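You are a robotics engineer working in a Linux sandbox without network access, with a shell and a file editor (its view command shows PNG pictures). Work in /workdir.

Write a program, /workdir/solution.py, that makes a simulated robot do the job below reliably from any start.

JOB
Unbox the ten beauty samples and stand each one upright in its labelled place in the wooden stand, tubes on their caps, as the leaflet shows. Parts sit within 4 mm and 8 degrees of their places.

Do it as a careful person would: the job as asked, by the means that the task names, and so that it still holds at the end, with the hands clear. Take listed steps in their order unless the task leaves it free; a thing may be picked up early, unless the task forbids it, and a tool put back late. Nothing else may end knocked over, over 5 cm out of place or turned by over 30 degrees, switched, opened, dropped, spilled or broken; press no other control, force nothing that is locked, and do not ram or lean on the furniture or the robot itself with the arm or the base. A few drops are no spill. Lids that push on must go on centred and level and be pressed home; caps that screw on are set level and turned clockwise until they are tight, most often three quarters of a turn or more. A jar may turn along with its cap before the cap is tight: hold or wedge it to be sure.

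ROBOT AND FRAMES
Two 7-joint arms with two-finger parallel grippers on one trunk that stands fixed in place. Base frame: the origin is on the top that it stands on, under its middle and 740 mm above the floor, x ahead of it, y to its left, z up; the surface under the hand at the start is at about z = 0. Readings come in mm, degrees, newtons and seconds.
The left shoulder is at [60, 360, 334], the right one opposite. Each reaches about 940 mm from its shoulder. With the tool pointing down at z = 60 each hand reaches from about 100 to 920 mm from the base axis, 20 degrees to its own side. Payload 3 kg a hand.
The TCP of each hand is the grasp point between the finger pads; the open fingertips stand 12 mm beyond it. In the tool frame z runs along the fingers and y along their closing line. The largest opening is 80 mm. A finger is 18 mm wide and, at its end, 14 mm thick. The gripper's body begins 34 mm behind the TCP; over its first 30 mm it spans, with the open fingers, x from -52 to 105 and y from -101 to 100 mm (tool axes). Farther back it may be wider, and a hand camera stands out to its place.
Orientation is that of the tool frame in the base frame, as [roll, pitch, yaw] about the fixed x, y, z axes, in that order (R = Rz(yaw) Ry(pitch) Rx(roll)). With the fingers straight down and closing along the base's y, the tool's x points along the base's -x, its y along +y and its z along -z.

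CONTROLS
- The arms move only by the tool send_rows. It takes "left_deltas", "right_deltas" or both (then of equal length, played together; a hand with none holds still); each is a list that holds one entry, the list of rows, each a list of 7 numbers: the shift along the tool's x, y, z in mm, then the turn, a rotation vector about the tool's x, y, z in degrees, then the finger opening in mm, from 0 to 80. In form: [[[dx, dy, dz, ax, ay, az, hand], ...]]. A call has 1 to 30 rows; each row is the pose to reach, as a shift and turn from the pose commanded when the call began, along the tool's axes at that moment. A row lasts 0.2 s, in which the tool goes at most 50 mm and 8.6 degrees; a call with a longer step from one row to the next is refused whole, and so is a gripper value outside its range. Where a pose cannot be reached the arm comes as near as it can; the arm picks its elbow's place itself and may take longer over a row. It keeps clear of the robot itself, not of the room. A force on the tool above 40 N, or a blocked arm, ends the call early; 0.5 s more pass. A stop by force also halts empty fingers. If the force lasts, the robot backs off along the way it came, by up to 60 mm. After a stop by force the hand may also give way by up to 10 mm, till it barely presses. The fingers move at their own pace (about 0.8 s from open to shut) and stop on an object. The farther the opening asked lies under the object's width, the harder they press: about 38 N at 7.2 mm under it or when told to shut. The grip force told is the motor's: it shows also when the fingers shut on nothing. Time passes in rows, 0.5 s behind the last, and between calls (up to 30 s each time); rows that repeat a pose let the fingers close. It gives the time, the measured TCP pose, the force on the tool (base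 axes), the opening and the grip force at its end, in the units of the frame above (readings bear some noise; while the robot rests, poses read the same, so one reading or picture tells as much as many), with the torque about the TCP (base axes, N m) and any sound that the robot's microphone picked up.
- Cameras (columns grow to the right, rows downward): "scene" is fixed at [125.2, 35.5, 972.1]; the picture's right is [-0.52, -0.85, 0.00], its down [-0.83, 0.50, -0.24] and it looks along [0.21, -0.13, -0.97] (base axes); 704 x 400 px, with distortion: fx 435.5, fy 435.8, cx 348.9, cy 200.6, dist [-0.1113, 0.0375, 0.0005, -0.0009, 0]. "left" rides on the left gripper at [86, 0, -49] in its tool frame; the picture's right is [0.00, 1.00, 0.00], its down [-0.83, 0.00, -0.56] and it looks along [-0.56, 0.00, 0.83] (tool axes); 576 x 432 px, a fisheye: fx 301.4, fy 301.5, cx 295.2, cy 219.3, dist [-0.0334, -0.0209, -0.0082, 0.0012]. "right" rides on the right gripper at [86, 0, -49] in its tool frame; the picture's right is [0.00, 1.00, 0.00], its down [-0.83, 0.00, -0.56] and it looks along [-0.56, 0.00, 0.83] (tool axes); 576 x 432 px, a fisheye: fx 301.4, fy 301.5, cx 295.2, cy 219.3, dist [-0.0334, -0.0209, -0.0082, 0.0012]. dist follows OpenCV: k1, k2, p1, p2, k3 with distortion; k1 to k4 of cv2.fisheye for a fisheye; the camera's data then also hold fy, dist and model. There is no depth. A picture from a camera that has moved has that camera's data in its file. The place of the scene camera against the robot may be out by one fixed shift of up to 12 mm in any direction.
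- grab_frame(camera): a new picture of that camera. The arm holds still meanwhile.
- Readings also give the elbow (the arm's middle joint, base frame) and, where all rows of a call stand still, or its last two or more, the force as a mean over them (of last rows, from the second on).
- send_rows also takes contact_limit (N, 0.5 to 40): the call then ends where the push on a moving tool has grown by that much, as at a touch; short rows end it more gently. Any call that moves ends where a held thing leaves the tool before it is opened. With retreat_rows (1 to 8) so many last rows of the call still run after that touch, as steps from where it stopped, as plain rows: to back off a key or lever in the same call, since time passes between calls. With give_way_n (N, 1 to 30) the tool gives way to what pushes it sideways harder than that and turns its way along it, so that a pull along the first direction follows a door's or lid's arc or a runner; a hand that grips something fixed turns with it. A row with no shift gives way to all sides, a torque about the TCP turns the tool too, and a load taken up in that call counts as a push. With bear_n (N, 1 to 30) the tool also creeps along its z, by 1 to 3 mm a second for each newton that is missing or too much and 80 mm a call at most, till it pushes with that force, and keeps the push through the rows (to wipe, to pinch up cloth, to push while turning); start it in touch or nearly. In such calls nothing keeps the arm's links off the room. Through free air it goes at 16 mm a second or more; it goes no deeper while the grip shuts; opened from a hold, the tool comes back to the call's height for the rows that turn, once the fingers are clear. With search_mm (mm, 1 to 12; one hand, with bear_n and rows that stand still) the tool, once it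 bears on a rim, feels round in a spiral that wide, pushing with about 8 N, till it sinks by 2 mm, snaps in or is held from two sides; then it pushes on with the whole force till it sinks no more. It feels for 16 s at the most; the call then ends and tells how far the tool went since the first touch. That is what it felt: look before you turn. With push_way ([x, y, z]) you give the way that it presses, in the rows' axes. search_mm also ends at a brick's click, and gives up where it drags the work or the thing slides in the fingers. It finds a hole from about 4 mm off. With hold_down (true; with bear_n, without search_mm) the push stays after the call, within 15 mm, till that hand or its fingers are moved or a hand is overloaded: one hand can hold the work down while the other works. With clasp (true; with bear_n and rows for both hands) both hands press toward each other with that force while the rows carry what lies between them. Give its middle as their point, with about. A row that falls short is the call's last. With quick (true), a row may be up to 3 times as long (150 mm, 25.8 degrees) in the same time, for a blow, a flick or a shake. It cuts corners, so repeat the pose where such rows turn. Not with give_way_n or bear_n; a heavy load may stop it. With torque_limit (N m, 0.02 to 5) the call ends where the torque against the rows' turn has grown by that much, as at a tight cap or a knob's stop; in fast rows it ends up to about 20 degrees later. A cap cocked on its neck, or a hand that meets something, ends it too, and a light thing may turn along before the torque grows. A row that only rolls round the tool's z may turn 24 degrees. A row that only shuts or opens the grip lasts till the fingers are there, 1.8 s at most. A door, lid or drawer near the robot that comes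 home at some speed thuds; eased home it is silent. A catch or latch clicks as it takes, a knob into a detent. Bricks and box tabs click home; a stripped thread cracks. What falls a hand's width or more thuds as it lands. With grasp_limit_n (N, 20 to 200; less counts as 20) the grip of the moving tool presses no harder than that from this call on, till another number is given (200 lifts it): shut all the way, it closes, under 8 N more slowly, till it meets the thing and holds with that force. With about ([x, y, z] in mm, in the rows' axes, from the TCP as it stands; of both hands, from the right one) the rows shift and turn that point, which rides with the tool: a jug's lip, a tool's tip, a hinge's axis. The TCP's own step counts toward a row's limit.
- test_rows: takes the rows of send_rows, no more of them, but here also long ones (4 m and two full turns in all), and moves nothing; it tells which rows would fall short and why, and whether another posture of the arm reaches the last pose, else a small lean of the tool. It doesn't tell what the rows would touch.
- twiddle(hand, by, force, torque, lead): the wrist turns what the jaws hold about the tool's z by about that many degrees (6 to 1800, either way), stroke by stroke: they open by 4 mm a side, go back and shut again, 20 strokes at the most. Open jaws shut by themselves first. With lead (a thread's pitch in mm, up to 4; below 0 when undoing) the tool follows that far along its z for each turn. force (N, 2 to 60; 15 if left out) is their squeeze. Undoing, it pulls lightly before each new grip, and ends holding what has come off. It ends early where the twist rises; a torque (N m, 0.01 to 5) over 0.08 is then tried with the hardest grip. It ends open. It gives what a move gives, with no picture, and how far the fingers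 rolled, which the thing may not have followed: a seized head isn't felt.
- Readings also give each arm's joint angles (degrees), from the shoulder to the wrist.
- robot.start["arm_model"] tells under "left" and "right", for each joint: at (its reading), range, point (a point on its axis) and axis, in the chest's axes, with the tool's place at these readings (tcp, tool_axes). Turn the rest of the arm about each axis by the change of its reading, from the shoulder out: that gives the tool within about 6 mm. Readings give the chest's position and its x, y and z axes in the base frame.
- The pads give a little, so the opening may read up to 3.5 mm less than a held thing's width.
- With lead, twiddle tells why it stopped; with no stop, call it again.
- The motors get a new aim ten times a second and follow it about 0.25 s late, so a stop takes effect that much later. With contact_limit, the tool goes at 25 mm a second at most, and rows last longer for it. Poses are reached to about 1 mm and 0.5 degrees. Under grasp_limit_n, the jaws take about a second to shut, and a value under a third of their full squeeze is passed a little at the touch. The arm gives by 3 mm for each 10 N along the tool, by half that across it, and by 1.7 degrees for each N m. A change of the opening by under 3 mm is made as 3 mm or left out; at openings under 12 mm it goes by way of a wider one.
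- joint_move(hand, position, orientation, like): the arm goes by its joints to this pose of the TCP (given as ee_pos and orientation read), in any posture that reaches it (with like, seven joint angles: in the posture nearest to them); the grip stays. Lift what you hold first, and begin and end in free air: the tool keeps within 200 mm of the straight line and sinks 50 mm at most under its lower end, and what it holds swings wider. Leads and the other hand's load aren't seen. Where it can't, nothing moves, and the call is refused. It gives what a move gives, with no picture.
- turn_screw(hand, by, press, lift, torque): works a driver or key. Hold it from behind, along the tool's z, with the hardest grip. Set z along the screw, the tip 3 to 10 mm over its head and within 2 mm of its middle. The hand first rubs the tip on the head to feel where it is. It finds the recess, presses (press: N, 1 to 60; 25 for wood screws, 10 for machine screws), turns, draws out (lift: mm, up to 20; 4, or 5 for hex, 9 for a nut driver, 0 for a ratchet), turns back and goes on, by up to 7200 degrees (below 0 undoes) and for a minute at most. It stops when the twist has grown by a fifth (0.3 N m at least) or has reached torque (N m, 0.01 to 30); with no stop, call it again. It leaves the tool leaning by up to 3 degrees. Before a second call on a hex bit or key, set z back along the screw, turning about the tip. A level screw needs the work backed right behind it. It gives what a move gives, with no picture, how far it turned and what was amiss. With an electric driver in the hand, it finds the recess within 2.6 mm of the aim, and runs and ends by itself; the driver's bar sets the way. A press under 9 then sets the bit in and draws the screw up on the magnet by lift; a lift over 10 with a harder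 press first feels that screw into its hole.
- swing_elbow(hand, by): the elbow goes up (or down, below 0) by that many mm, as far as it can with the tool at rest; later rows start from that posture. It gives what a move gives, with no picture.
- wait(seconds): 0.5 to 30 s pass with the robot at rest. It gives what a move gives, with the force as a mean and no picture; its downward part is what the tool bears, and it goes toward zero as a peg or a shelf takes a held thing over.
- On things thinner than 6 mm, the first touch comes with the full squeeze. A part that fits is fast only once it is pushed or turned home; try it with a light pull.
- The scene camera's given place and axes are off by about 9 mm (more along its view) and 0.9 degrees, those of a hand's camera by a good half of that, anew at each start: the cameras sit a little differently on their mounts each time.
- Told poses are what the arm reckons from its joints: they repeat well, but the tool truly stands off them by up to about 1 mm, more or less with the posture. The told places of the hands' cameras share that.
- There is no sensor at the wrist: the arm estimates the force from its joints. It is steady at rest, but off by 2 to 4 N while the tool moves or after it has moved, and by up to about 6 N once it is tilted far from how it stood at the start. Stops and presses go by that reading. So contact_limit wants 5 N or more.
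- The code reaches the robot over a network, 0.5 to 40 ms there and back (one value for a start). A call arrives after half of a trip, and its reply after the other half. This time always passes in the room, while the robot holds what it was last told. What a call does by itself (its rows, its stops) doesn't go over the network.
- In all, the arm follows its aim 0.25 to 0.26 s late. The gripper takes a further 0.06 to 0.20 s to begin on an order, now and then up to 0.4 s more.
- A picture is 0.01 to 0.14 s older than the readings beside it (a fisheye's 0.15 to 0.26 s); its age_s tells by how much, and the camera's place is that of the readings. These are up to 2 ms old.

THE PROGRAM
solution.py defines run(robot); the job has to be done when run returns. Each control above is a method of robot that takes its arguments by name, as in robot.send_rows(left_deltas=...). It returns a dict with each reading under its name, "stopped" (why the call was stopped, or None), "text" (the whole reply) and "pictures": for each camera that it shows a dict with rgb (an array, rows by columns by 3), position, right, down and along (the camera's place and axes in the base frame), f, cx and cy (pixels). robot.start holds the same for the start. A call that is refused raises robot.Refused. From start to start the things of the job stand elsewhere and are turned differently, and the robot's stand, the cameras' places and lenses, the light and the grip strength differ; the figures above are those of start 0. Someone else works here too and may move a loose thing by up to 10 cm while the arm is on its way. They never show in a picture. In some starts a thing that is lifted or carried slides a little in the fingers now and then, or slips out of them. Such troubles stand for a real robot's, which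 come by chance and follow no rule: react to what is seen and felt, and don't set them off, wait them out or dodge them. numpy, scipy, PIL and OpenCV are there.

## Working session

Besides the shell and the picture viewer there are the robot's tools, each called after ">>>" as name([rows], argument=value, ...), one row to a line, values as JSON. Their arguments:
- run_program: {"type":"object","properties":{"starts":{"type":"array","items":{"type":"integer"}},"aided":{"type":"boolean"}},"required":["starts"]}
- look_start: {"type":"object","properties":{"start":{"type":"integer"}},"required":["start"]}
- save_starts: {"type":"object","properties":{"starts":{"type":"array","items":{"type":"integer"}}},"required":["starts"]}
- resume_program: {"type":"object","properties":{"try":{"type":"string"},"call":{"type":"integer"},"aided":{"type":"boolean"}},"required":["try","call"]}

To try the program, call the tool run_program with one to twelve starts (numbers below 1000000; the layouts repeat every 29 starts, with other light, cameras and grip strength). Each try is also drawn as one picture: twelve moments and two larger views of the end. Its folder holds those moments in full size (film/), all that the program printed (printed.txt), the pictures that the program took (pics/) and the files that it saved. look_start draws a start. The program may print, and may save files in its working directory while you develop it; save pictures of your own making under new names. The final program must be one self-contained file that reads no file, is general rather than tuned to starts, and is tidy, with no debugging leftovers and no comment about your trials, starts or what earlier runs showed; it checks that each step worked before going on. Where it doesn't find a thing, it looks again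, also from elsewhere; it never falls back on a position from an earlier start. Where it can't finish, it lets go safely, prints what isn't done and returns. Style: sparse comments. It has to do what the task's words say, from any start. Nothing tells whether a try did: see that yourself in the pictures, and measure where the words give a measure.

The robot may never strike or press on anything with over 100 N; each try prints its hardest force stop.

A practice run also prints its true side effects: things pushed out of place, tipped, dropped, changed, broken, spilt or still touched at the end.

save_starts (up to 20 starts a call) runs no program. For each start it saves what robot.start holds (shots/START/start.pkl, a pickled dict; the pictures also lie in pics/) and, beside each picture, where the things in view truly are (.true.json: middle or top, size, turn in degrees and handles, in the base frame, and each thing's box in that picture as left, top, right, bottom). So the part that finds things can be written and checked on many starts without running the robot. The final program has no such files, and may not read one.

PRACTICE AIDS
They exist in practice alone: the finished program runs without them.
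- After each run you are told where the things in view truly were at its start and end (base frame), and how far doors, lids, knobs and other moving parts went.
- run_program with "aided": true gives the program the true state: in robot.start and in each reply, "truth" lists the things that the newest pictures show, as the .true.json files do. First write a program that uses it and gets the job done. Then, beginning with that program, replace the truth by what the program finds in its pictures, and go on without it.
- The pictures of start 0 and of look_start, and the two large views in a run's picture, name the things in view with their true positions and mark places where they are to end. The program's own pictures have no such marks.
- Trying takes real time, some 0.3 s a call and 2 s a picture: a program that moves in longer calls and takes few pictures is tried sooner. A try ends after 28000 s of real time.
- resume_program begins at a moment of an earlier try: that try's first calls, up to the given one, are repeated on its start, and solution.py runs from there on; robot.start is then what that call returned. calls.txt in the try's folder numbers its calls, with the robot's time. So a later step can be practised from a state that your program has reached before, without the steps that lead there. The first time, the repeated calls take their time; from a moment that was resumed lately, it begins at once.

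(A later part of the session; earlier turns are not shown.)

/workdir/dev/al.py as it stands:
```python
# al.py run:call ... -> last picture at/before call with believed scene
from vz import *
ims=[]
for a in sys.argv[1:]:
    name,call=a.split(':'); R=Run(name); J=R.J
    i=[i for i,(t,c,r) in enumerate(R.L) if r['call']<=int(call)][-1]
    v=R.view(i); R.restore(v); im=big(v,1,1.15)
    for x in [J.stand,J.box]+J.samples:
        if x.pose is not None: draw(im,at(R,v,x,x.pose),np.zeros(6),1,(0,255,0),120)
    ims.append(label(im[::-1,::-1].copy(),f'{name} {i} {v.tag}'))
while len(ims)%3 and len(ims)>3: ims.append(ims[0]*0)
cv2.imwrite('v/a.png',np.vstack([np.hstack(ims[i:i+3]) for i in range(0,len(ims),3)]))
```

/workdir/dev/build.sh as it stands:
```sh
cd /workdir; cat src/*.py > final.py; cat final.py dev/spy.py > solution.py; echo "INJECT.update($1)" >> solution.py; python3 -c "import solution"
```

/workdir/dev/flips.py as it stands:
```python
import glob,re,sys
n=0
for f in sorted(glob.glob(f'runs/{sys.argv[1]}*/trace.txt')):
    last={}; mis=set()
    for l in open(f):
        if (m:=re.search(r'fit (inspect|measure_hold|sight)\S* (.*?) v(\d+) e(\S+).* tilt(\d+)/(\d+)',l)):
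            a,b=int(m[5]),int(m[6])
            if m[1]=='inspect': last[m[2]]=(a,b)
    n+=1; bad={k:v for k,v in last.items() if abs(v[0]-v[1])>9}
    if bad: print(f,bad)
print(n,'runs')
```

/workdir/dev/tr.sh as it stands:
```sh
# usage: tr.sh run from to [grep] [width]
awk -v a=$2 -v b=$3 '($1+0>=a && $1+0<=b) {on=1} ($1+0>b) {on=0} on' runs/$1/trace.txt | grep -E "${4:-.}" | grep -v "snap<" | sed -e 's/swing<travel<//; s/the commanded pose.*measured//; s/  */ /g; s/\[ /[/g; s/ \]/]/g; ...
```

>>> resume_program(try="038_start326", call=206, aided=true)

```text
start 326: the program ran to its end; ended at 715 s after 191 calls; force stops 0; side effects: none; picture: runs/041_start326/film.png
truly, at the start (base frame, mm): large taming cream sachet middle [446.0, 210.0, 54.0], turned -90.0 degrees; small taming cream sachet middle [446.0, 30.0, 44.0], turned -90.0 degrees; dry shampoo can middle [444.0, 117.0, 57.0], turned -90.0 degrees; mint mask tube middle [295.0, 215.0, 33.0], turned -90.0 degrees; mini hand cream tube middle [294.0, 37.0, 32.0], turned -90.0 degrees; square polish bottle middle [384.0, 25.0, 38.0], turned -90.0 degrees; scent vial middle [386.0, 225.0, 36.0], turned -90.0 degrees; square lipstick middle [384.0, 90.0, 39.0], turned -90.0 degrees; lip balm pot middle [384.0, 160.0, 23.0], turned -90.0 degrees; serum carton middle [293.0, 125.0, 34.0], turned -90.0 degrees; sample stand leaflet middle [612.0, -29.0, 133.0], turned -91.0 degrees; sample stand middle [356.0, -220.0, 23.0], turned -90.0 degrees; open july box middle [356.0, 125.0, 17.0], turned -90.0 degrees
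truly, at the end (base frame, mm): large taming cream sachet middle [400.0, -121.0, 76.0], turned -90.0 degrees; small taming cream sachet middle [400.0, -207.0, 66.0], turned -90.0 degrees; dry shampoo can middle [403.0, -278.0, 79.0], turned -88.0 degrees; mint mask tube middle [402.0, -339.0, 74.0], turned -90.0 degrees; mini hand cream tube middle [326.0, -97.0, 51.0], turned -90.0 degrees; square polish bottle middle [384.0, 25.0, 38.0], turned -90.0 degrees; scent vial middle [386.0, 225.0, 36.0], turned -90.0 degrees; square lipstick middle [384.0, 90.0, 39.0], turned -90.0 degrees; lip balm pot middle [384.0, 160.0, 23.0], turned -90.0 degrees; serum carton middle [293.0, 126.0, 34.0], turned -89.0 degrees; sample stand middle [356.0, -220.0, 23.0], turned -90.0 degrees; open july box middle [356.0, 125.0, 17.0], turned -90.0 degrees; sample stand leaflet middle [612.0, -29.0, 133.0], turned -91.0 degrees
[108] 108 shove<_bring2 row 10 (right hand): CONTACT; the commanded pose now lies o 
[191] UPTO [np.True_, np.True_, np.True_, np.True_, True, False, False, False, False, False]
[191] real 294 cpu 124 pics 44 t 714.9 refused 0 MB 366
```

```bash
cd /workdir; sh dev/tr.sh 041_start326 80 191 "shove|!!!|plan_" 150 | grep -v "join\|rise\|fit id" | head -40; dev/py dev/al.py 041_start326:88 041_start326:100 041_start326:120
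```

```text
 == plan_take hand cream -> None 1.8s
 == plan_shove hand cream -> right [237. 86.1 54.9] [21.8 3.2 0.] press=False tilt0 3.4s
89 t529.1 send r go<shove<_bring2 p[236.7 85.8 54.7]  op0.0 
90 t531.2 send r shove<_bring2 p[258.6 89.1 55.]  op0.0 
 == plan_take hand cream -> None 1.8s
 == plan_shove hand cream -> right [314.9 95.4 57.8] [-9.6 -19.8 0.] press=True tilt0 3.3s
107 t571.2 send r go<shove<_bring2 p[314.7 94.6 69.8]  op0.0 
108 t573.7 send r shove<_bring2 p[315. 96.6 56.7]  op0.0  10 (right hand): CONTACT; the commanded pose now lies on the row's line, as far along as the
!!! 108 shove<_bring2 row 10 (right hand): CONTACT; the commanded pose now lies o 
109 t575.8 send r shove<_bring2 p[305. 76.3 53.9]  op0.0 
 == plan_take hand cream -> r[180. 100. 73. 11. 0.] 2.9s
 == plan_put hand cream -> None 0.0s
 == plan_meeting right -> None 0.9s
 == plan_rest right -> r[179.9 100.6 66.9 9.5 1.8] drop 0 1.2s
 == plan_take hand cream -> r[0 -90 11 5 0] 2.0s
 == plan_put hand cream -> None 0.0s
 == plan_meeting right -> [0 0 68 0 0] 0.9s
 == plan_put hand cream -> l[0. 0. 68. -0. 0.] drop 0 0.0s
!!! UPTO [np.True_, np.True_, np.True_, np.True_, True, False, False, False, False, False]
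!!! real 294 cpu 124 pics 44 t 714.9 refused 0 MB 366
```

View /workdir/v/a.png

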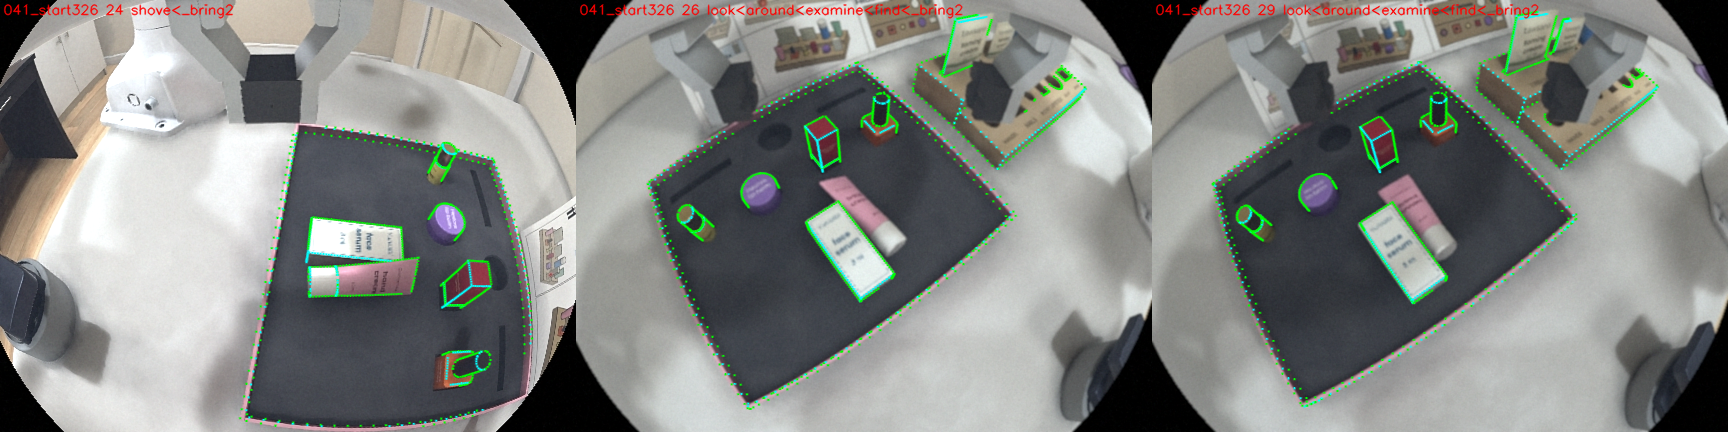

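```bash
cd /workdir; sh dev/build.sh "resume='026_start266',upto=7"
```

```text
(no output)
```

>>> resume_program(try="026_start266", call=353, aided=true)

```text
start 266: the program ran to its end; ended at 990 s after 222 calls; force stops 0; side effects: none; picture: runs/042_start266/film.png
truly, at the start (base frame, mm): large taming cream sachet middle [396.0, 210.0, 54.0], turned -90.0 degrees; small taming cream sachet middle [396.0, 30.0, 44.0], turned -90.0 degrees; dry shampoo can middle [394.0, 117.0, 57.0], turned -90.0 degrees; mint mask tube middle [245.0, 215.0, 33.0], turned -90.0 degrees; mini hand cream tube middle [244.0, 37.0, 32.0], turned -90.0 degrees; square polish bottle middle [334.0, 25.0, 38.0], turned -90.0 degrees; scent vial middle [336.0, 225.0, 36.0], turned -90.0 degrees; square lipstick middle [279.0, -40.0, 35.0], turned 73.0 degrees; lip balm pot middle [334.0, 160.0, 23.0], turned -90.0 degrees; serum carton middle [243.0, 125.0, 34.0], turned -90.0 degrees; sample stand leaflet middle [562.0, -83.0, 133.0], turned -92.0 degrees; sample stand middle [306.0, -220.0, 23.0], turned -90.0 degrees; open july box middle [306.0, 125.0, 17.0], turned -90.0 degrees
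truly, at the end (base frame, mm): large taming cream sachet middle [350.0, -122.0, 76.0], turned -90.0 degrees; small taming cream sachet middle [351.0, -208.0, 66.0], turned -90.0 degrees; dry shampoo can middle [351.0, -278.0, 79.0], turned -89.0 degrees; mint mask tube middle [352.0, -339.0, 74.0], turned -90.0 degrees; mini hand cream tube middle [275.0, -97.0, 51.0], turned -88.0 degrees; square polish bottle middle [276.0, -149.0, 42.0], turned -91.0 degrees; scent vial middle [276.0, -196.0, 40.0], turned -104.0 degrees; square lipstick middle [276.0, -238.0, 43.0], turned -88.0 degrees; lip balm pot middle [334.0, 160.0, 23.0], turned -90.0 degrees; serum carton middle [243.0, 125.0, 34.0], turned -90.0 degrees; sample stand middle [306.0, -220.0, 23.0], turned -90.0 degrees; sample stand leaflet middle [562.0, -83.0, 133.0], turned -92.0 degrees; open july box middle [306.0, 125.0, 17.0], turned -90.0 degrees
[146] 146 shove<_bring2 row 7 (right hand): CONTACT; the commanded pose now lies on 
[162] 162 shove<_bring2 row 9 (right hand): CONTACT; the commanded pose now lies on 
[222] UPTO [np.True_, np.True_, np.True_, np.True_, np.True_, np.True_, True, True, False, False]
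[222] real 371 cpu 161 pics 52 t 990.5 refused 0 MB 394
```

```bash
cd /workdir; sh dev/build.sh "resume='025_start266',upto=2"
```

```text
(no output)
```

>>> resume_program(try="025_start266", call=143, aided=true)

```text
start 266: the program ran to its end; ended at 678 s after 183 calls; force stops 0; side effects: none; picture: runs/043_start266/film.png
truly, at the start (base frame, mm): large taming cream sachet middle [396.0, 210.0, 54.0], turned -90.0 degrees; small taming cream sachet middle [396.0, 30.0, 44.0], turned -90.0 degrees; dry shampoo can middle [394.0, 117.0, 57.0], turned -90.0 degrees; mint mask tube middle [245.0, 215.0, 33.0], turned -90.0 degrees; mini hand cream tube middle [244.0, 37.0, 32.0], turned -90.0 degrees; square polish bottle middle [334.0, 25.0, 38.0], turned -90.0 degrees; scent vial middle [336.0, 225.0, 36.0], turned -90.0 degrees; square lipstick middle [279.0, -40.0, 35.0], turned 73.0 degrees; lip balm pot middle [334.0, 160.0, 23.0], turned -90.0 degrees; serum carton middle [243.0, 125.0, 34.0], turned -90.0 degrees; sample stand leaflet middle [562.0, -83.0, 133.0], turned -92.0 degrees; sample stand middle [306.0, -220.0, 23.0], turned -90.0 degrees; open july box middle [306.0, 125.0, 17.0], turned -90.0 degrees
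truly, at the end (base frame, mm): large taming cream sachet middle [350.0, -123.0, 76.0], turned -90.0 degrees; small taming cream sachet middle [351.0, -208.0, 66.0], turned -90.0 degrees; dry shampoo can middle [353.0, -278.0, 79.0], turned 169.0 degrees; mint mask tube middle [245.0, 215.0, 33.0], turned -90.0 degrees; mini hand cream tube middle [244.0, 37.0, 32.0], turned -90.0 degrees; square polish bottle middle [334.0, 25.0, 38.0], turned -90.0 degrees; scent vial middle [336.0, 225.0, 36.0], turned -90.0 degrees; square lipstick middle [279.0, -40.0, 35.0], turned 73.0 degrees; lip balm pot middle [334.0, 160.0, 23.0], turned -90.0 degrees; serum carton middle [243.0, 125.0, 34.0], turned -90.0 degrees; sample stand middle [306.0, -220.0, 23.0], turned -90.0 degrees; sample stand leaflet middle [562.0, -83.0, 133.0], turned -92.0 degrees; open july box middle [306.0, 125.0, 17.0], turned -90.0 degrees
[95] 95 shove<_bring2 row 10 (right hand): CONTACT; the commanded pose now lies o 
[96] 96 shove<_bring2 row 8 (right hand): CONTACT; the commanded pose now lies on 
[111] 111 shove<_bring2 row 8 (left hand): CONTACT; the commanded pose now lies on  
[128] the shampoo can has been moved
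[183] UPTO [np.True_, np.True_, True, False, False, False, False, np.False_, False, False]
[183] real 324 cpu 151 pics 41 t 677.8 refused 0 MB 360
```

```bash
cd /workdir; cp -r src src_ctx12; sh dev/build.sh "pick=4,lift=1,kick=8,h=(80,140),**{'from':list(range(2,10))}"
```

```text
(no output)
```

>>> run_program(starts=[335,336,337,338,339,340], aided=true)

```text
start 335: the program ran to its end; ended at 1033 s after 600 calls; force stops 0; side effects: none; picture: runs/044_start335/film.png
truly, at the start (base frame, mm): large taming cream sachet middle [446.0, 210.0, 54.0], turned -90.0 degrees; small taming cream sachet middle [446.0, 30.0, 44.0], turned -90.0 degrees; dry shampoo can middle [444.0, 117.0, 57.0], turned -90.0 degrees; mint mask tube middle [295.0, 215.0, 33.0], turned -90.0 degrees; mini hand cream tube middle [294.0, 37.0, 32.0], turned -90.0 degrees; square polish bottle middle [308.0, -40.0, 34.0], turned -40.0 degrees; scent vial middle [386.0, 225.0, 36.0], turned -90.0 degrees; square lipstick middle [384.0, 90.0, 39.0], turned -90.0 degrees; lip balm pot middle [384.0, 160.0, 23.0], turned -90.0 degrees; serum carton middle [293.0, 125.0, 34.0], turned -90.0 degrees; sample stand leaflet middle [608.0, -2.0, 133.0], turned -88.0 degrees; sample stand middle [356.0, -220.0, 23.0], turned -90.0 degrees; open july box middle [356.0, 125.0, 17.0], turned -90.0 degrees
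truly, at the end (base frame, mm): large taming cream sachet middle [401.0, -121.0, 76.0], turned -90.0 degrees; small taming cream sachet middle [401.0, -207.0, 66.0], turned -90.0 degrees; dry shampoo can middle [402.0, -279.0, 79.0], turned -93.0 degrees; mint mask tube middle [402.0, -338.0, 74.0], turned -90.0 degrees; mini hand cream tube middle [326.0, -97.0, 51.0], turned -90.0 degrees; square polish bottle middle [326.0, -149.0, 42.0], turned -88.0 degrees; scent vial middle [325.0, -196.0, 40.0], turned -106.0 degrees; square lipstick middle [326.0, -238.0, 43.0], turned -90.0 degrees; lip balm pot middle [326.0, -288.0, 27.0], turned -75.0 degrees; serum carton middle [326.0, -343.0, 46.0], turned -90.0 degrees
[245] INJ drop at lift nail polish 136
[246] 246 _rise2<take<_bring2  {'heard': 'thud'}
[248] the nail polish left the fingers
[327] INJ drop at lift scent vial 138
[328] 328 _rise2<take<_bring2  {'heard': 'thud'}
[330] the scent vial left the fingers
[420] INJ drop at lift lip balm 138
[421] 421 _rise2<take<_bring2  {'heard': 'thud'}
[423] the lip balm left the fingers
[468] INJ drop at lift serum carton 130
[469] 469 _rise2<take<_bring2  {'heard': 'thud'}
[471] the serum carton left the fingers
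[600] All ten samples stand in their places.
[600] real 885 cpu 213 pics 127 t 1033.0 refused 0 MB 514

start 336: the program ran to its end; ended at 1036 s after 588 calls; force stops 0; side effects: none; picture: runs/044_start336/film.png
truly, at the start (base frame, mm): large taming cream sachet middle [396.0, 210.0, 54.0], turned -90.0 degrees; small taming cream sachet middle [396.0, 30.0, 44.0], turned -90.0 degrees; dry shampoo can middle [394.0, 117.0, 57.0], turned -90.0 degrees; mint mask tube middle [245.0, 215.0, 33.0], turned -90.0 degrees; mini hand cream tube middle [244.0, 37.0, 32.0], turned -90.0 degrees; square polish bottle middle [334.0, 25.0, 38.0], turned -90.0 degrees; scent vial middle [336.0, 225.0, 36.0], turned -90.0 degrees; square lipstick middle [334.0, 90.0, 39.0], turned -90.0 degrees; lip balm pot middle [334.0, 160.0, 23.0], turned -90.0 degrees; serum carton middle [243.0, 125.0, 34.0], turned -90.0 degrees; sample stand leaflet middle [565.0, -110.0, 133.0], turned -85.0 degrees; sample stand middle [306.0, -220.0, 23.0], turned -90.0 degrees; open july box middle [306.0, 125.0, 17.0], turned -90.0 degrees
truly, at the end (base frame, mm): large taming cream sachet middle [350.0, -121.0, 76.0], turned -90.0 degrees; small taming cream sachet middle [351.0, -208.0, 66.0], turned -90.0 degrees; dry shampoo can middle [352.0, -277.0, 79.0], turned -93.0 degrees; mint mask tube middle [352.0, -338.0, 74.0], turned -90.0 degrees; mini hand cream tube middle [276.0, -96.0, 51.0], turned -89.0 degrees; square polish bottle middle [275.0, -149.0, 42.0], turned -90.0 degrees; scent vial middle [275.0, -196.0, 40.0], turned -84.0 degrees; square lipstick middle [275.0, -238.0, 43.0], turned -90.0 degrees; lip balm pot middle [276.0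, -287.0, 27.0], turned -89.0 degrees; serum carton middle [276.0, -342.0, 46.0], turned -90.0 degrees
[197] INJ drop at lift hand cream 103
[198] 198 _rise2<take<_bring2  {'heard': 'thud'}
[200] the hand cream left the fingers
[283] INJ drop at lift scent vial 129
[286] the scent vial left the fingers
[332] INJ drop at lift lipstick 92
[335] the lipstick left the fingers
[377] INJ drop at lift lip balm 84
[380] the lip balm left the fingers
[404] 404 rise<_rise2<take<_bring2 row 6 (left hand): the held thing left the tool; the comman 
[404] the lip balm left the fingers
[428] 428 rise<_rise2<take<_bring2 row 9 (left hand): the held thing left the tool; the comman {'heard': 'thud'}
[429] the lip balm left the fingers
[588] All ten samples stand in their places.
[588] real 913 cpu 254 pics 122 t 1036.0 refused 0 MB 501

start 337: the program ran to its end; ended at 812 s after 491 calls; force stops 0; side effects: none; picture: runs/044_start337/film.png
truly, at the start (base frame, mm): large taming cream sachet middle [446.0, 310.0, 54.0], turned -90.0 degrees; small taming cream sachet middle [446.0, 130.0, 44.0], turned -90.0 degrees; dry shampoo can middle [444.0, 217.0, 57.0], turned -90.0 degrees; mint mask tube middle [295.0, 315.0, 33.0], turned -90.0 degrees; mini hand cream tube middle [294.0, 137.0, 32.0], turned -90.0 degrees; square polish bottle middle [384.0, 125.0, 38.0], turned -90.0 degrees; scent vial middle [386.0, 325.0, 36.0], turned -90.0 degrees; square lipstick middle [384.0, 190.0, 39.0], turned -90.0 degrees; lip balm pot middle [384.0, 260.0, 23.0], turned -90.0 degrees; serum carton middle [293.0, 225.0, 34.0], turned -90.0 degrees; sample stand leaflet middle [619.0, 42.0, 133.0], turned -92.0 degrees; sample stand middle [356.0, -120.0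, 23.0], turned -90.0 degrees; open july box middle [356.0, 225.0, 17.0], turned -90.0 degrees
truly, at the end (base frame, mm): large taming cream sachet middle [400.0, -21.0, 76.0], turned -90.0 degrees; small taming cream sachet middle [401.0, -108.0, 66.0], turned -90.0 degrees; dry shampoo can middle [403.0, -178.0, 79.0], turned -89.0 degrees; mint mask tube middle [402.0, -238.0, 74.0], turned -90.0 degrees; mini hand cream tube middle [326.0, 3.0, 51.0], turned -90.0 degrees; square polish bottle middle [327.0, -49.0, 42.0], turned -90.0 degrees; scent vial middle [326.0, -96.0, 40.0], turned -90.0 degrees; square lipstick middle [326.0, -138.0, 43.0], turned -89.0 degrees; lip balm pot middle [326.0, -187.0, 27.0], turned 29.0 degrees; serum carton middle [326.0, -242.0, 46.0], turned -90.0 degrees
[191] INJ drop at lift hand cream 120
[192] 192 _rise2<take<_bring2  {'heard': 'thud'}
[194] the hand cream left the fingers
[249] INJ drop at lift nail polish 118
[250] 250 _rise2<take<_bring2  {'heard': 'thud'}
[252] the nail polish left the fingers
[324] INJ drop at lift lipstick 131
[325] 325 _rise2<take<_bring2  {'heard': 'thud'}
[327] the lipstick left the fingers
[394] INJ drop at lift lip balm 110
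[397] the lip balm left the fingers
[491] All ten samples stand in their places.
[491] real 717 cpu 153 pics 104 t 812.5 refused 0 MB 483

start 338: the program ran to its end; ended at 900 s after 523 calls; force stops 0; side effects: none; picture: runs/044_start338/film.png
truly, at the start (base frame, mm): large taming cream sachet middle [396.0, 160.0, 54.0], turned -90.0 degrees; small taming cream sachet middle [396.0, -20.0, 44.0], turned -90.0 degrees; dry shampoo can middle [394.0, 67.0, 57.0], turned -90.0 degrees; mint mask tube middle [245.0, 165.0, 33.0], turned -90.0 degrees; mini hand cream tube middle [244.0, -13.0, 32.0], turned -90.0 degrees; square polish bottle middle [334.0, -25.0, 38.0], turned -90.0 degrees; scent vial middle [336.0, 175.0, 36.0], turned -90.0 degrees; square lipstick middle [334.0, 40.0, 39.0], turned -90.0 degrees; lip balm pot middle [334.0, 110.0, 23.0], turned -90.0 degrees; serum carton middle [243.0, 75.0, 34.0], turned -90.0 degrees; sample stand leaflet middle [567.0, -74.0, 133.0], turned -95.0 degrees; open july box middle [306.0, 75.0, 17.0], turned -90.0 degrees; sample stand middle [306.0, -270.0, 23.0], turned -90.0 degrees
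truly, at the end (base frame, mm): large taming cream sachet middle [350.0, -172.0, 76.0], turned -90.0 degrees; small taming cream sachet middle [351.0, -259.0, 66.0], turned -90.0 degrees; dry shampoo can middle [353.0, -329.0, 79.0], turned 44.0 degrees; mint mask tube middle [352.0, -388.0, 74.0], turned -91.0 degrees; mini hand cream tube middle [275.0, -147.0, 51.0], turned -88.0 degrees; square polish bottle middle [276.0, -199.0, 42.0], turned 179.0 degrees; scent vial middle [276.0, -247.0, 40.0], turned -89.0 degrees; square lipstick middle [276.0, -288.0, 43.0], turned -89.0 degrees; lip balm pot middle [276.0, -338.0, 27.0], turned -95.0 degrees; serum carton middle [276.0, -393.0, 46.0], turned -90.0 degrees
[139] INJ drop at lift shampoo can 97
[142] the shampoo can left the fingers
[205] INJ drop at lift mask tube 114
[206] 206 _rise2<take<_bring2  {'heard': 'thud'}
[208] the mask tube left the fingers
[306] INJ drop at lift nail polish 107
[309] the nail polish left the fingers
[436] INJ drop at lift lip balm 93
[439] the lip balm left the fingers
[522] All ten samples stand in their places.
[522] real 794 cpu 186 pics 109 t 900.4 refused 1 MB 495

start 339: the program ran to its end; ended at 898 s after 528 calls; force stops 0; side effects: none; picture: runs/044_start339/film.png
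truly, at the start (base frame, mm): large taming cream sachet middle [461.0, 239.0, 54.0], turned -102.0 degrees; small taming cream sachet middle [424.0, 63.0, 44.0], turned -102.0 degrees; dry shampoo can middle [440.0, 148.0, 57.0], turned -102.0 degrees; mint mask tube middle [315.0, 275.0, 33.0], turned -102.0 degrees; mini hand cream tube middle [277.0, 101.0, 32.0], turned -102.0 degrees; square polish bottle middle [326.0, 13.0, 34.0], turned -113.0 degrees; scent vial middle [390.0, 326.0, 32.0], turned -142.0 degrees; square lipstick middle [376.0, 134.0, 39.0], turned -102.0 degrees; lip balm pot middle [390.0, 203.0, 23.0], turned -102.0 degrees; serum carton middle [295.0, 187.0, 34.0], turned -102.0 degrees; sample stand leaflet middle [630.0, 26.0, 133.0], turned -90.0 degrees; sample stand middle [356.0, -170.0, 23.0], turned -90.0 degrees; open july box middle [356.0, 174.0, 17.0], turned -102.0 degrees
truly, at the end (base frame, mm): large taming cream sachet middle [400.0, -71.0, 76.0], turned -90.0 degrees; small taming cream sachet middle [400.0, -157.0, 66.0], turned -91.0 degrees; dry shampoo can middle [402.0, -227.0, 79.0], turned -90.0 degrees; mint mask tube middle [403.0, -288.0, 74.0], turned -91.0 degrees; mini hand cream tube middle [326.0, -47.0, 51.0], turned -89.0 degrees; square polish bottle middle [326.0, -99.0, 42.0], turned -91.0 degrees; scent vial middle [326.0, -146.0, 40.0], turned 50.0 degrees; square lipstick middle [325.0, -188.0, 43.0], turned -90.0 degrees; lip balm pot middle [325.0, -237.0, 27.0], turned -79.0 degrees; serum carton middle [326.0, -292.0, 46.0], turned -90.0 degrees
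[179] INJ drop at lift mask tube 127
[180] 180 _rise2<take<_bring2  {'heard': 'thud'}
[182] the mask tube left the fingers
[236] INJ drop at lift hand cream 123
[237] 237 _rise2<take<_bring2  {'heard': 'thud'}
[239] the hand cream left the fingers
[348] the scent vial has slid in the fingers
[410] INJ drop at lift lip balm 130
[413] the lip balm left the fingers
[462] INJ drop at lift serum carton 126
[463] 463 _rise2<take<_bring2  {'heard': 'thud'}
[465] the serum carton left the fingers
[526] All ten samples stand in their places.
[526] real 800 cpu 195 pics 110 t 897.8 refused 2 MB 525

start 340: the program ran to its end; ended at 728 s after 481 calls; force stops 0; side effects: none; picture: runs/044_start340/film.png
truly, at the start (base frame, mm): large taming cream sachet middle [446.0, 210.0, 54.0], turned -90.0 degrees; small taming cream sachet middle [446.0, 30.0, 44.0], turned -90.0 degrees; dry shampoo can middle [444.0, 117.0, 57.0], turned -90.0 degrees; mint mask tube middle [295.0, 215.0, 33.0], turned -90.0 degrees; mini hand cream tube middle [294.0, 37.0, 32.0], turned -90.0 degrees; square polish bottle middle [384.0, 25.0, 38.0], turned -90.0 degrees; scent vial middle [386.0, 225.0, 36.0], turned -90.0 degrees; square lipstick middle [384.0, 90.0, 39.0], turned -90.0 degrees; lip balm pot middle [384.0, 160.0, 23.0], turned -90.0 degrees; serum carton middle [293.0, 125.0, 34.0], turned -90.0 degrees; sample stand leaflet middle [616.0, -60.0, 133.0], turned -95.0 degrees; sample stand middle [356.0, -220.0, 23.0], turned -90.0 degrees; open july box middle [356.0, 125.0, 17.0], turned -90.0 degrees
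truly, at the end (base frame, mm): large taming cream sachet middle [400.0, -121.0, 76.0], turned -90.0 degrees; small taming cream sachet middle [401.0, -207.0, 66.0], turned -90.0 degrees; dry shampoo can middle [402.0, -277.0, 79.0], turned -91.0 degrees; mint mask tube middle [402.0, -338.0, 74.0], turned -90.0 degrees; mini hand cream tube middle [326.0, -97.0, 51.0], turned -90.0 degrees; square polish bottle middle [327.0, -149.0, 42.0], turned -91.0 degrees; scent vial middle [326.0, -196.0, 40.0], turned -78.0 degrees; square lipstick middle [326.0, -238.0, 43.0], turned -90.0 degrees; lip balm pot middle [326.0, -287.0, 27.0], turned -92.0 degrees; serum carton middle [326.0, -342.0, 46.0], turned -90.0 degrees
[108] the small sachet has slid in the fingers
[171] INJ drop at lift mask tube 130
[172] 172 _rise2<take<_bring2  {'heard': 'thud'}
[174] the mask tube left the fingers
[191] 191 rise<_rise2<take<_bring2 row 7 (right hand): the held thing left the tool; the comma 
[191] the mask tube left the fingers
[284] INJ drop at lift nail polish 100
[287] the nail polish left the fingers
[327] 327 _rise2<take<_bring2 row 6 (left hand): the held thing left the tool; the comman 
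[327] INJ drop at lift scent vial 84
[330] the scent vial left the fingers
[424] INJ drop at lift serum carton 138
[425] 425 _rise2<take<_bring2  {'heard': 'thud'}
[427] the serum carton left the fingers
[480] All ten samples stand in their places.
[480] real 671 cpu 128 pics 107 t 728.1 refused 1 MB 336
```

```bash
cd /workdir; dev/py dev/flips.py 044 | tail -8; sh dev/build.sh; cp final.py solution.py; dev/py dev/lint.py | tail; awk 'length>120' solution.py | head; grep -n "#" solution.py | grep -v -- "-----"; grep -n "open(\|pickle\|truth\|INJ" solution.py; sed -n '/^def presses/,/^def crowding/p;/def shifts/,/def plan_put/p' solution.py
```

```text
6 runs
unused local lookouts found
unused local posture found
unused arg posture found
2147 lines; >120: 0 >130: 0
216:# A thing's frame is at the middle of its foot, with z up and its label facing -x.
578:# A tint is (log red/green, log blue/green); light is the log of the brightness against the table's.
661:        # Brightness and two colour differences, weighted so that shadows count for less than colours.
803:        # Print makes thin lines; a true edge parts two areas, with the thing's colour on the inner side.
856:# way: the turn of the hand about the sample's axis; pitch: its lean about the fingers' closing line.
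1456:# How far a pose may be off: along x, y, z in mm, and round them in degrees.
def presses(sample):
    """Yields (cost, tool) for the shut fingers on top of a lying sample."""
    skin, across = carry(sample.pose, sample.skin), unit(np.cross(sample.pose[:3, Z], UP))
    for along, aside, turn, lean in PRESSES:
        spot = carry(sample.pose, [along * sample.length * UP])[0]
        spot[Z] = skin[size((skin - spot)[:, :2]) < 14, Z].max()
        tool = backed(pose(spot + aside * across, rot(Z, turn) @ rot(Y, lean) @ DOWN), FINGERTIP)
        yield PRESS_COST + abs(lean) / 6 + abs(aside) + 12 * abs(along - 0.5), tool


def pushes(sample, bearing):
    """Yields (cost, tool) for the shut fingers just behind a lying sample, seen along the bearing."""
    frame = pose(sample.middle(sample.pose), rot(Z, bearing))
    skin = carry(inverse(frame) @ sample.pose, sample.skin)
    askew = abs(np.sin(np.radians(2 * (bearing - bearing_of(sample.pose[:3, Z])))))
    low, thickness = skin[:, Z].min(), np.ptp(skin[:, Z])
    for height, aside, turn, lean in PUSHES if thickness > 12 else ():
        tool = pose((0, aside, 0), rot(Z, turn) @ rot(Y, lean) @ DOWN)
        tips = carry(tool, np.vstack([FINGER_SKIN, FINGER_SKIN * (1, -1, 1)]))
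        lift = low + min(height * thickness, 20) - tips[:, Z].min()
        tips = tips[tips[:, Z] + lift < low + thickness + 3]
        met = skin[(skin[:, Y] > tips[:, Y].min() - 3) & (skin[:, Y] < tips[:, Y].max() + 3)]
        behind = met[:, X].min() - 5 - tips[:, X].max()
        cost = 10 * askew + 4 * height + abs(lean) / 6 + abs(aside) / 2 + 2 * bool(turn % 180)
        yield cost, frame @ pose((behind, 0, lift)) @ tool


def shove_kind(sample, pressing):
    return pressing, *np.round(sample.middle(sample.pose)[:2] / 40)


def crowding(gap):
    def shifts(self, sample, obstacles):
        """(cost, bearing, shift) for the ways in which a lying sample can slide; the best leave room to grip it."""
        skin, middle = carry(sample.pose, sample.skin), sample.middle(sample.pose)
        beside = [(at, hull) for at, hull in obstacles if carry(at, hull.corners)[:, Z].max() > skin[:, Z].min() + 6]
        heading = bearing_of(sample.pose[:3, Z])
        opening = min(np.ptp(skin @ rot(Z, heading)[:, Y]) + 12, 80)
        hands = [hand_balls(pose(spot + 8 * UP, rot(Z, heading + turn) @ rot(Y, lean) @ DOWN), opening)
                 for spot in carry(sample.pose, np.outer((10, sample.length / 2, sample.length - 10), UP))
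                 for turn, lean in grid((0, 180), (0, -20, 20))]
        bearings = [base + turn for base in (heading, bearing_of(self.stand.pose[:3, X])) for turn in range(0, 360, 30)]
        keel = carry(sample.pose, np.outer(np.arange(6, sample.length - 5, 3), UP))
        keel[:, Z] = (keel[:, Z] + skin[:, Z].min()) / 2
        for bearing in bearings:
            cost = np.inf
            for distance in (200, 150, 100, 75, 55, 35, 22):
                shift = rot(Z, bearing) @ (distance, 0, 0)
                gaps = [clearance(skin + share * shift, 0, beside, 25) for share in np.linspace(0, 1, 9)]
                track = np.vstack([keel + share * shift for share in np.linspace(0, 1, 25)])
                if min(gaps) > min(gaps[0], 2) - 3 and clearance(track, 0, beside) > clearance(keel, 0, beside, 6) - 2:
                    room = max(clearance(points + shift, radii, obstacles, 8) for points, radii in hands)
                    far = abs(distance - 55) / 12 + size(middle + shift - BETWEEN_ARMS) / 60
                    cost = min(cost + 4, min(crowding(room), 50) + (25 - gaps[-1]) / 2 + far)
                    yield cost, bearing, shift

    def plan_shove(self, sample):
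        """A way to bring a sample that the fingers cannot get round into the open, with their shut tips.

        They push it, or else press on it and draw it along; on the foam that may take the box along too.
        """
        skin, obstacles = carry(sample.pose, sample.skin), self.obstacles(sample)
        on_foam = clearance(skin, 0, self.box.solids()[:1]) < 2.5

        def room(tool):
            return crowding(clearance(*hand_balls(tool, 0), obstacles, 10) - 1.5) / 3

        @cache
        def touches(bearing):
            found = presses(sample) if bearing is None else pushes(sample, bearing)
            return [(total, tool) for cost, tool in found if (total := cost + room(tool)) < np.inf]

        options, shifts = [], list(self.shifts(sample, obstacles))
        for (cost, bearing, shift), pressing in itertools.product(shifts, (False, True)):
            cost += sample.failures[shove_kind(sample, pressing)] * self.random.uniform(8, 20)
            cost += size(shift) * (pressing and on_foam)
            options += [(cost + extra, (tool, shift, pressing, []))
                        for extra, tool in touches(None if pressing else bearing)]

        def room_after(share):
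            return lambda tool, shift, *_: room(pose(share * shift) @ tool) / 2

        def posture(tool, shift, pressing, found):
            grasp = grasp_of(inverse(sample.pose) @ tool)
            for arm in self.arms:
                cost, *postures = self.column(arm, tool, skin[:, Z].min(), obstacles)
                cost += self.column(arm, pose(shift) @ tool, skin[:, Z].min(), obstacles)[0]
                cost += 10 * sample.failures[sector(arm, grasp)]
                found.append((cost, Shove(Reach(arm, grasp, *postures), tool, shift, pressing)))
            found.sort(key=lambda pair: pair[0])
            return found[0][0] / 2

        for _, (*_, found) in by_cost(options, *map(room_after, (1, 0.5, 0.25, 0.75)), posture):
            return found[0][1]
        raise Setback(f'no way to get at the {sample.name}')

    def plan_put(self, sample, arm, grasp):
```

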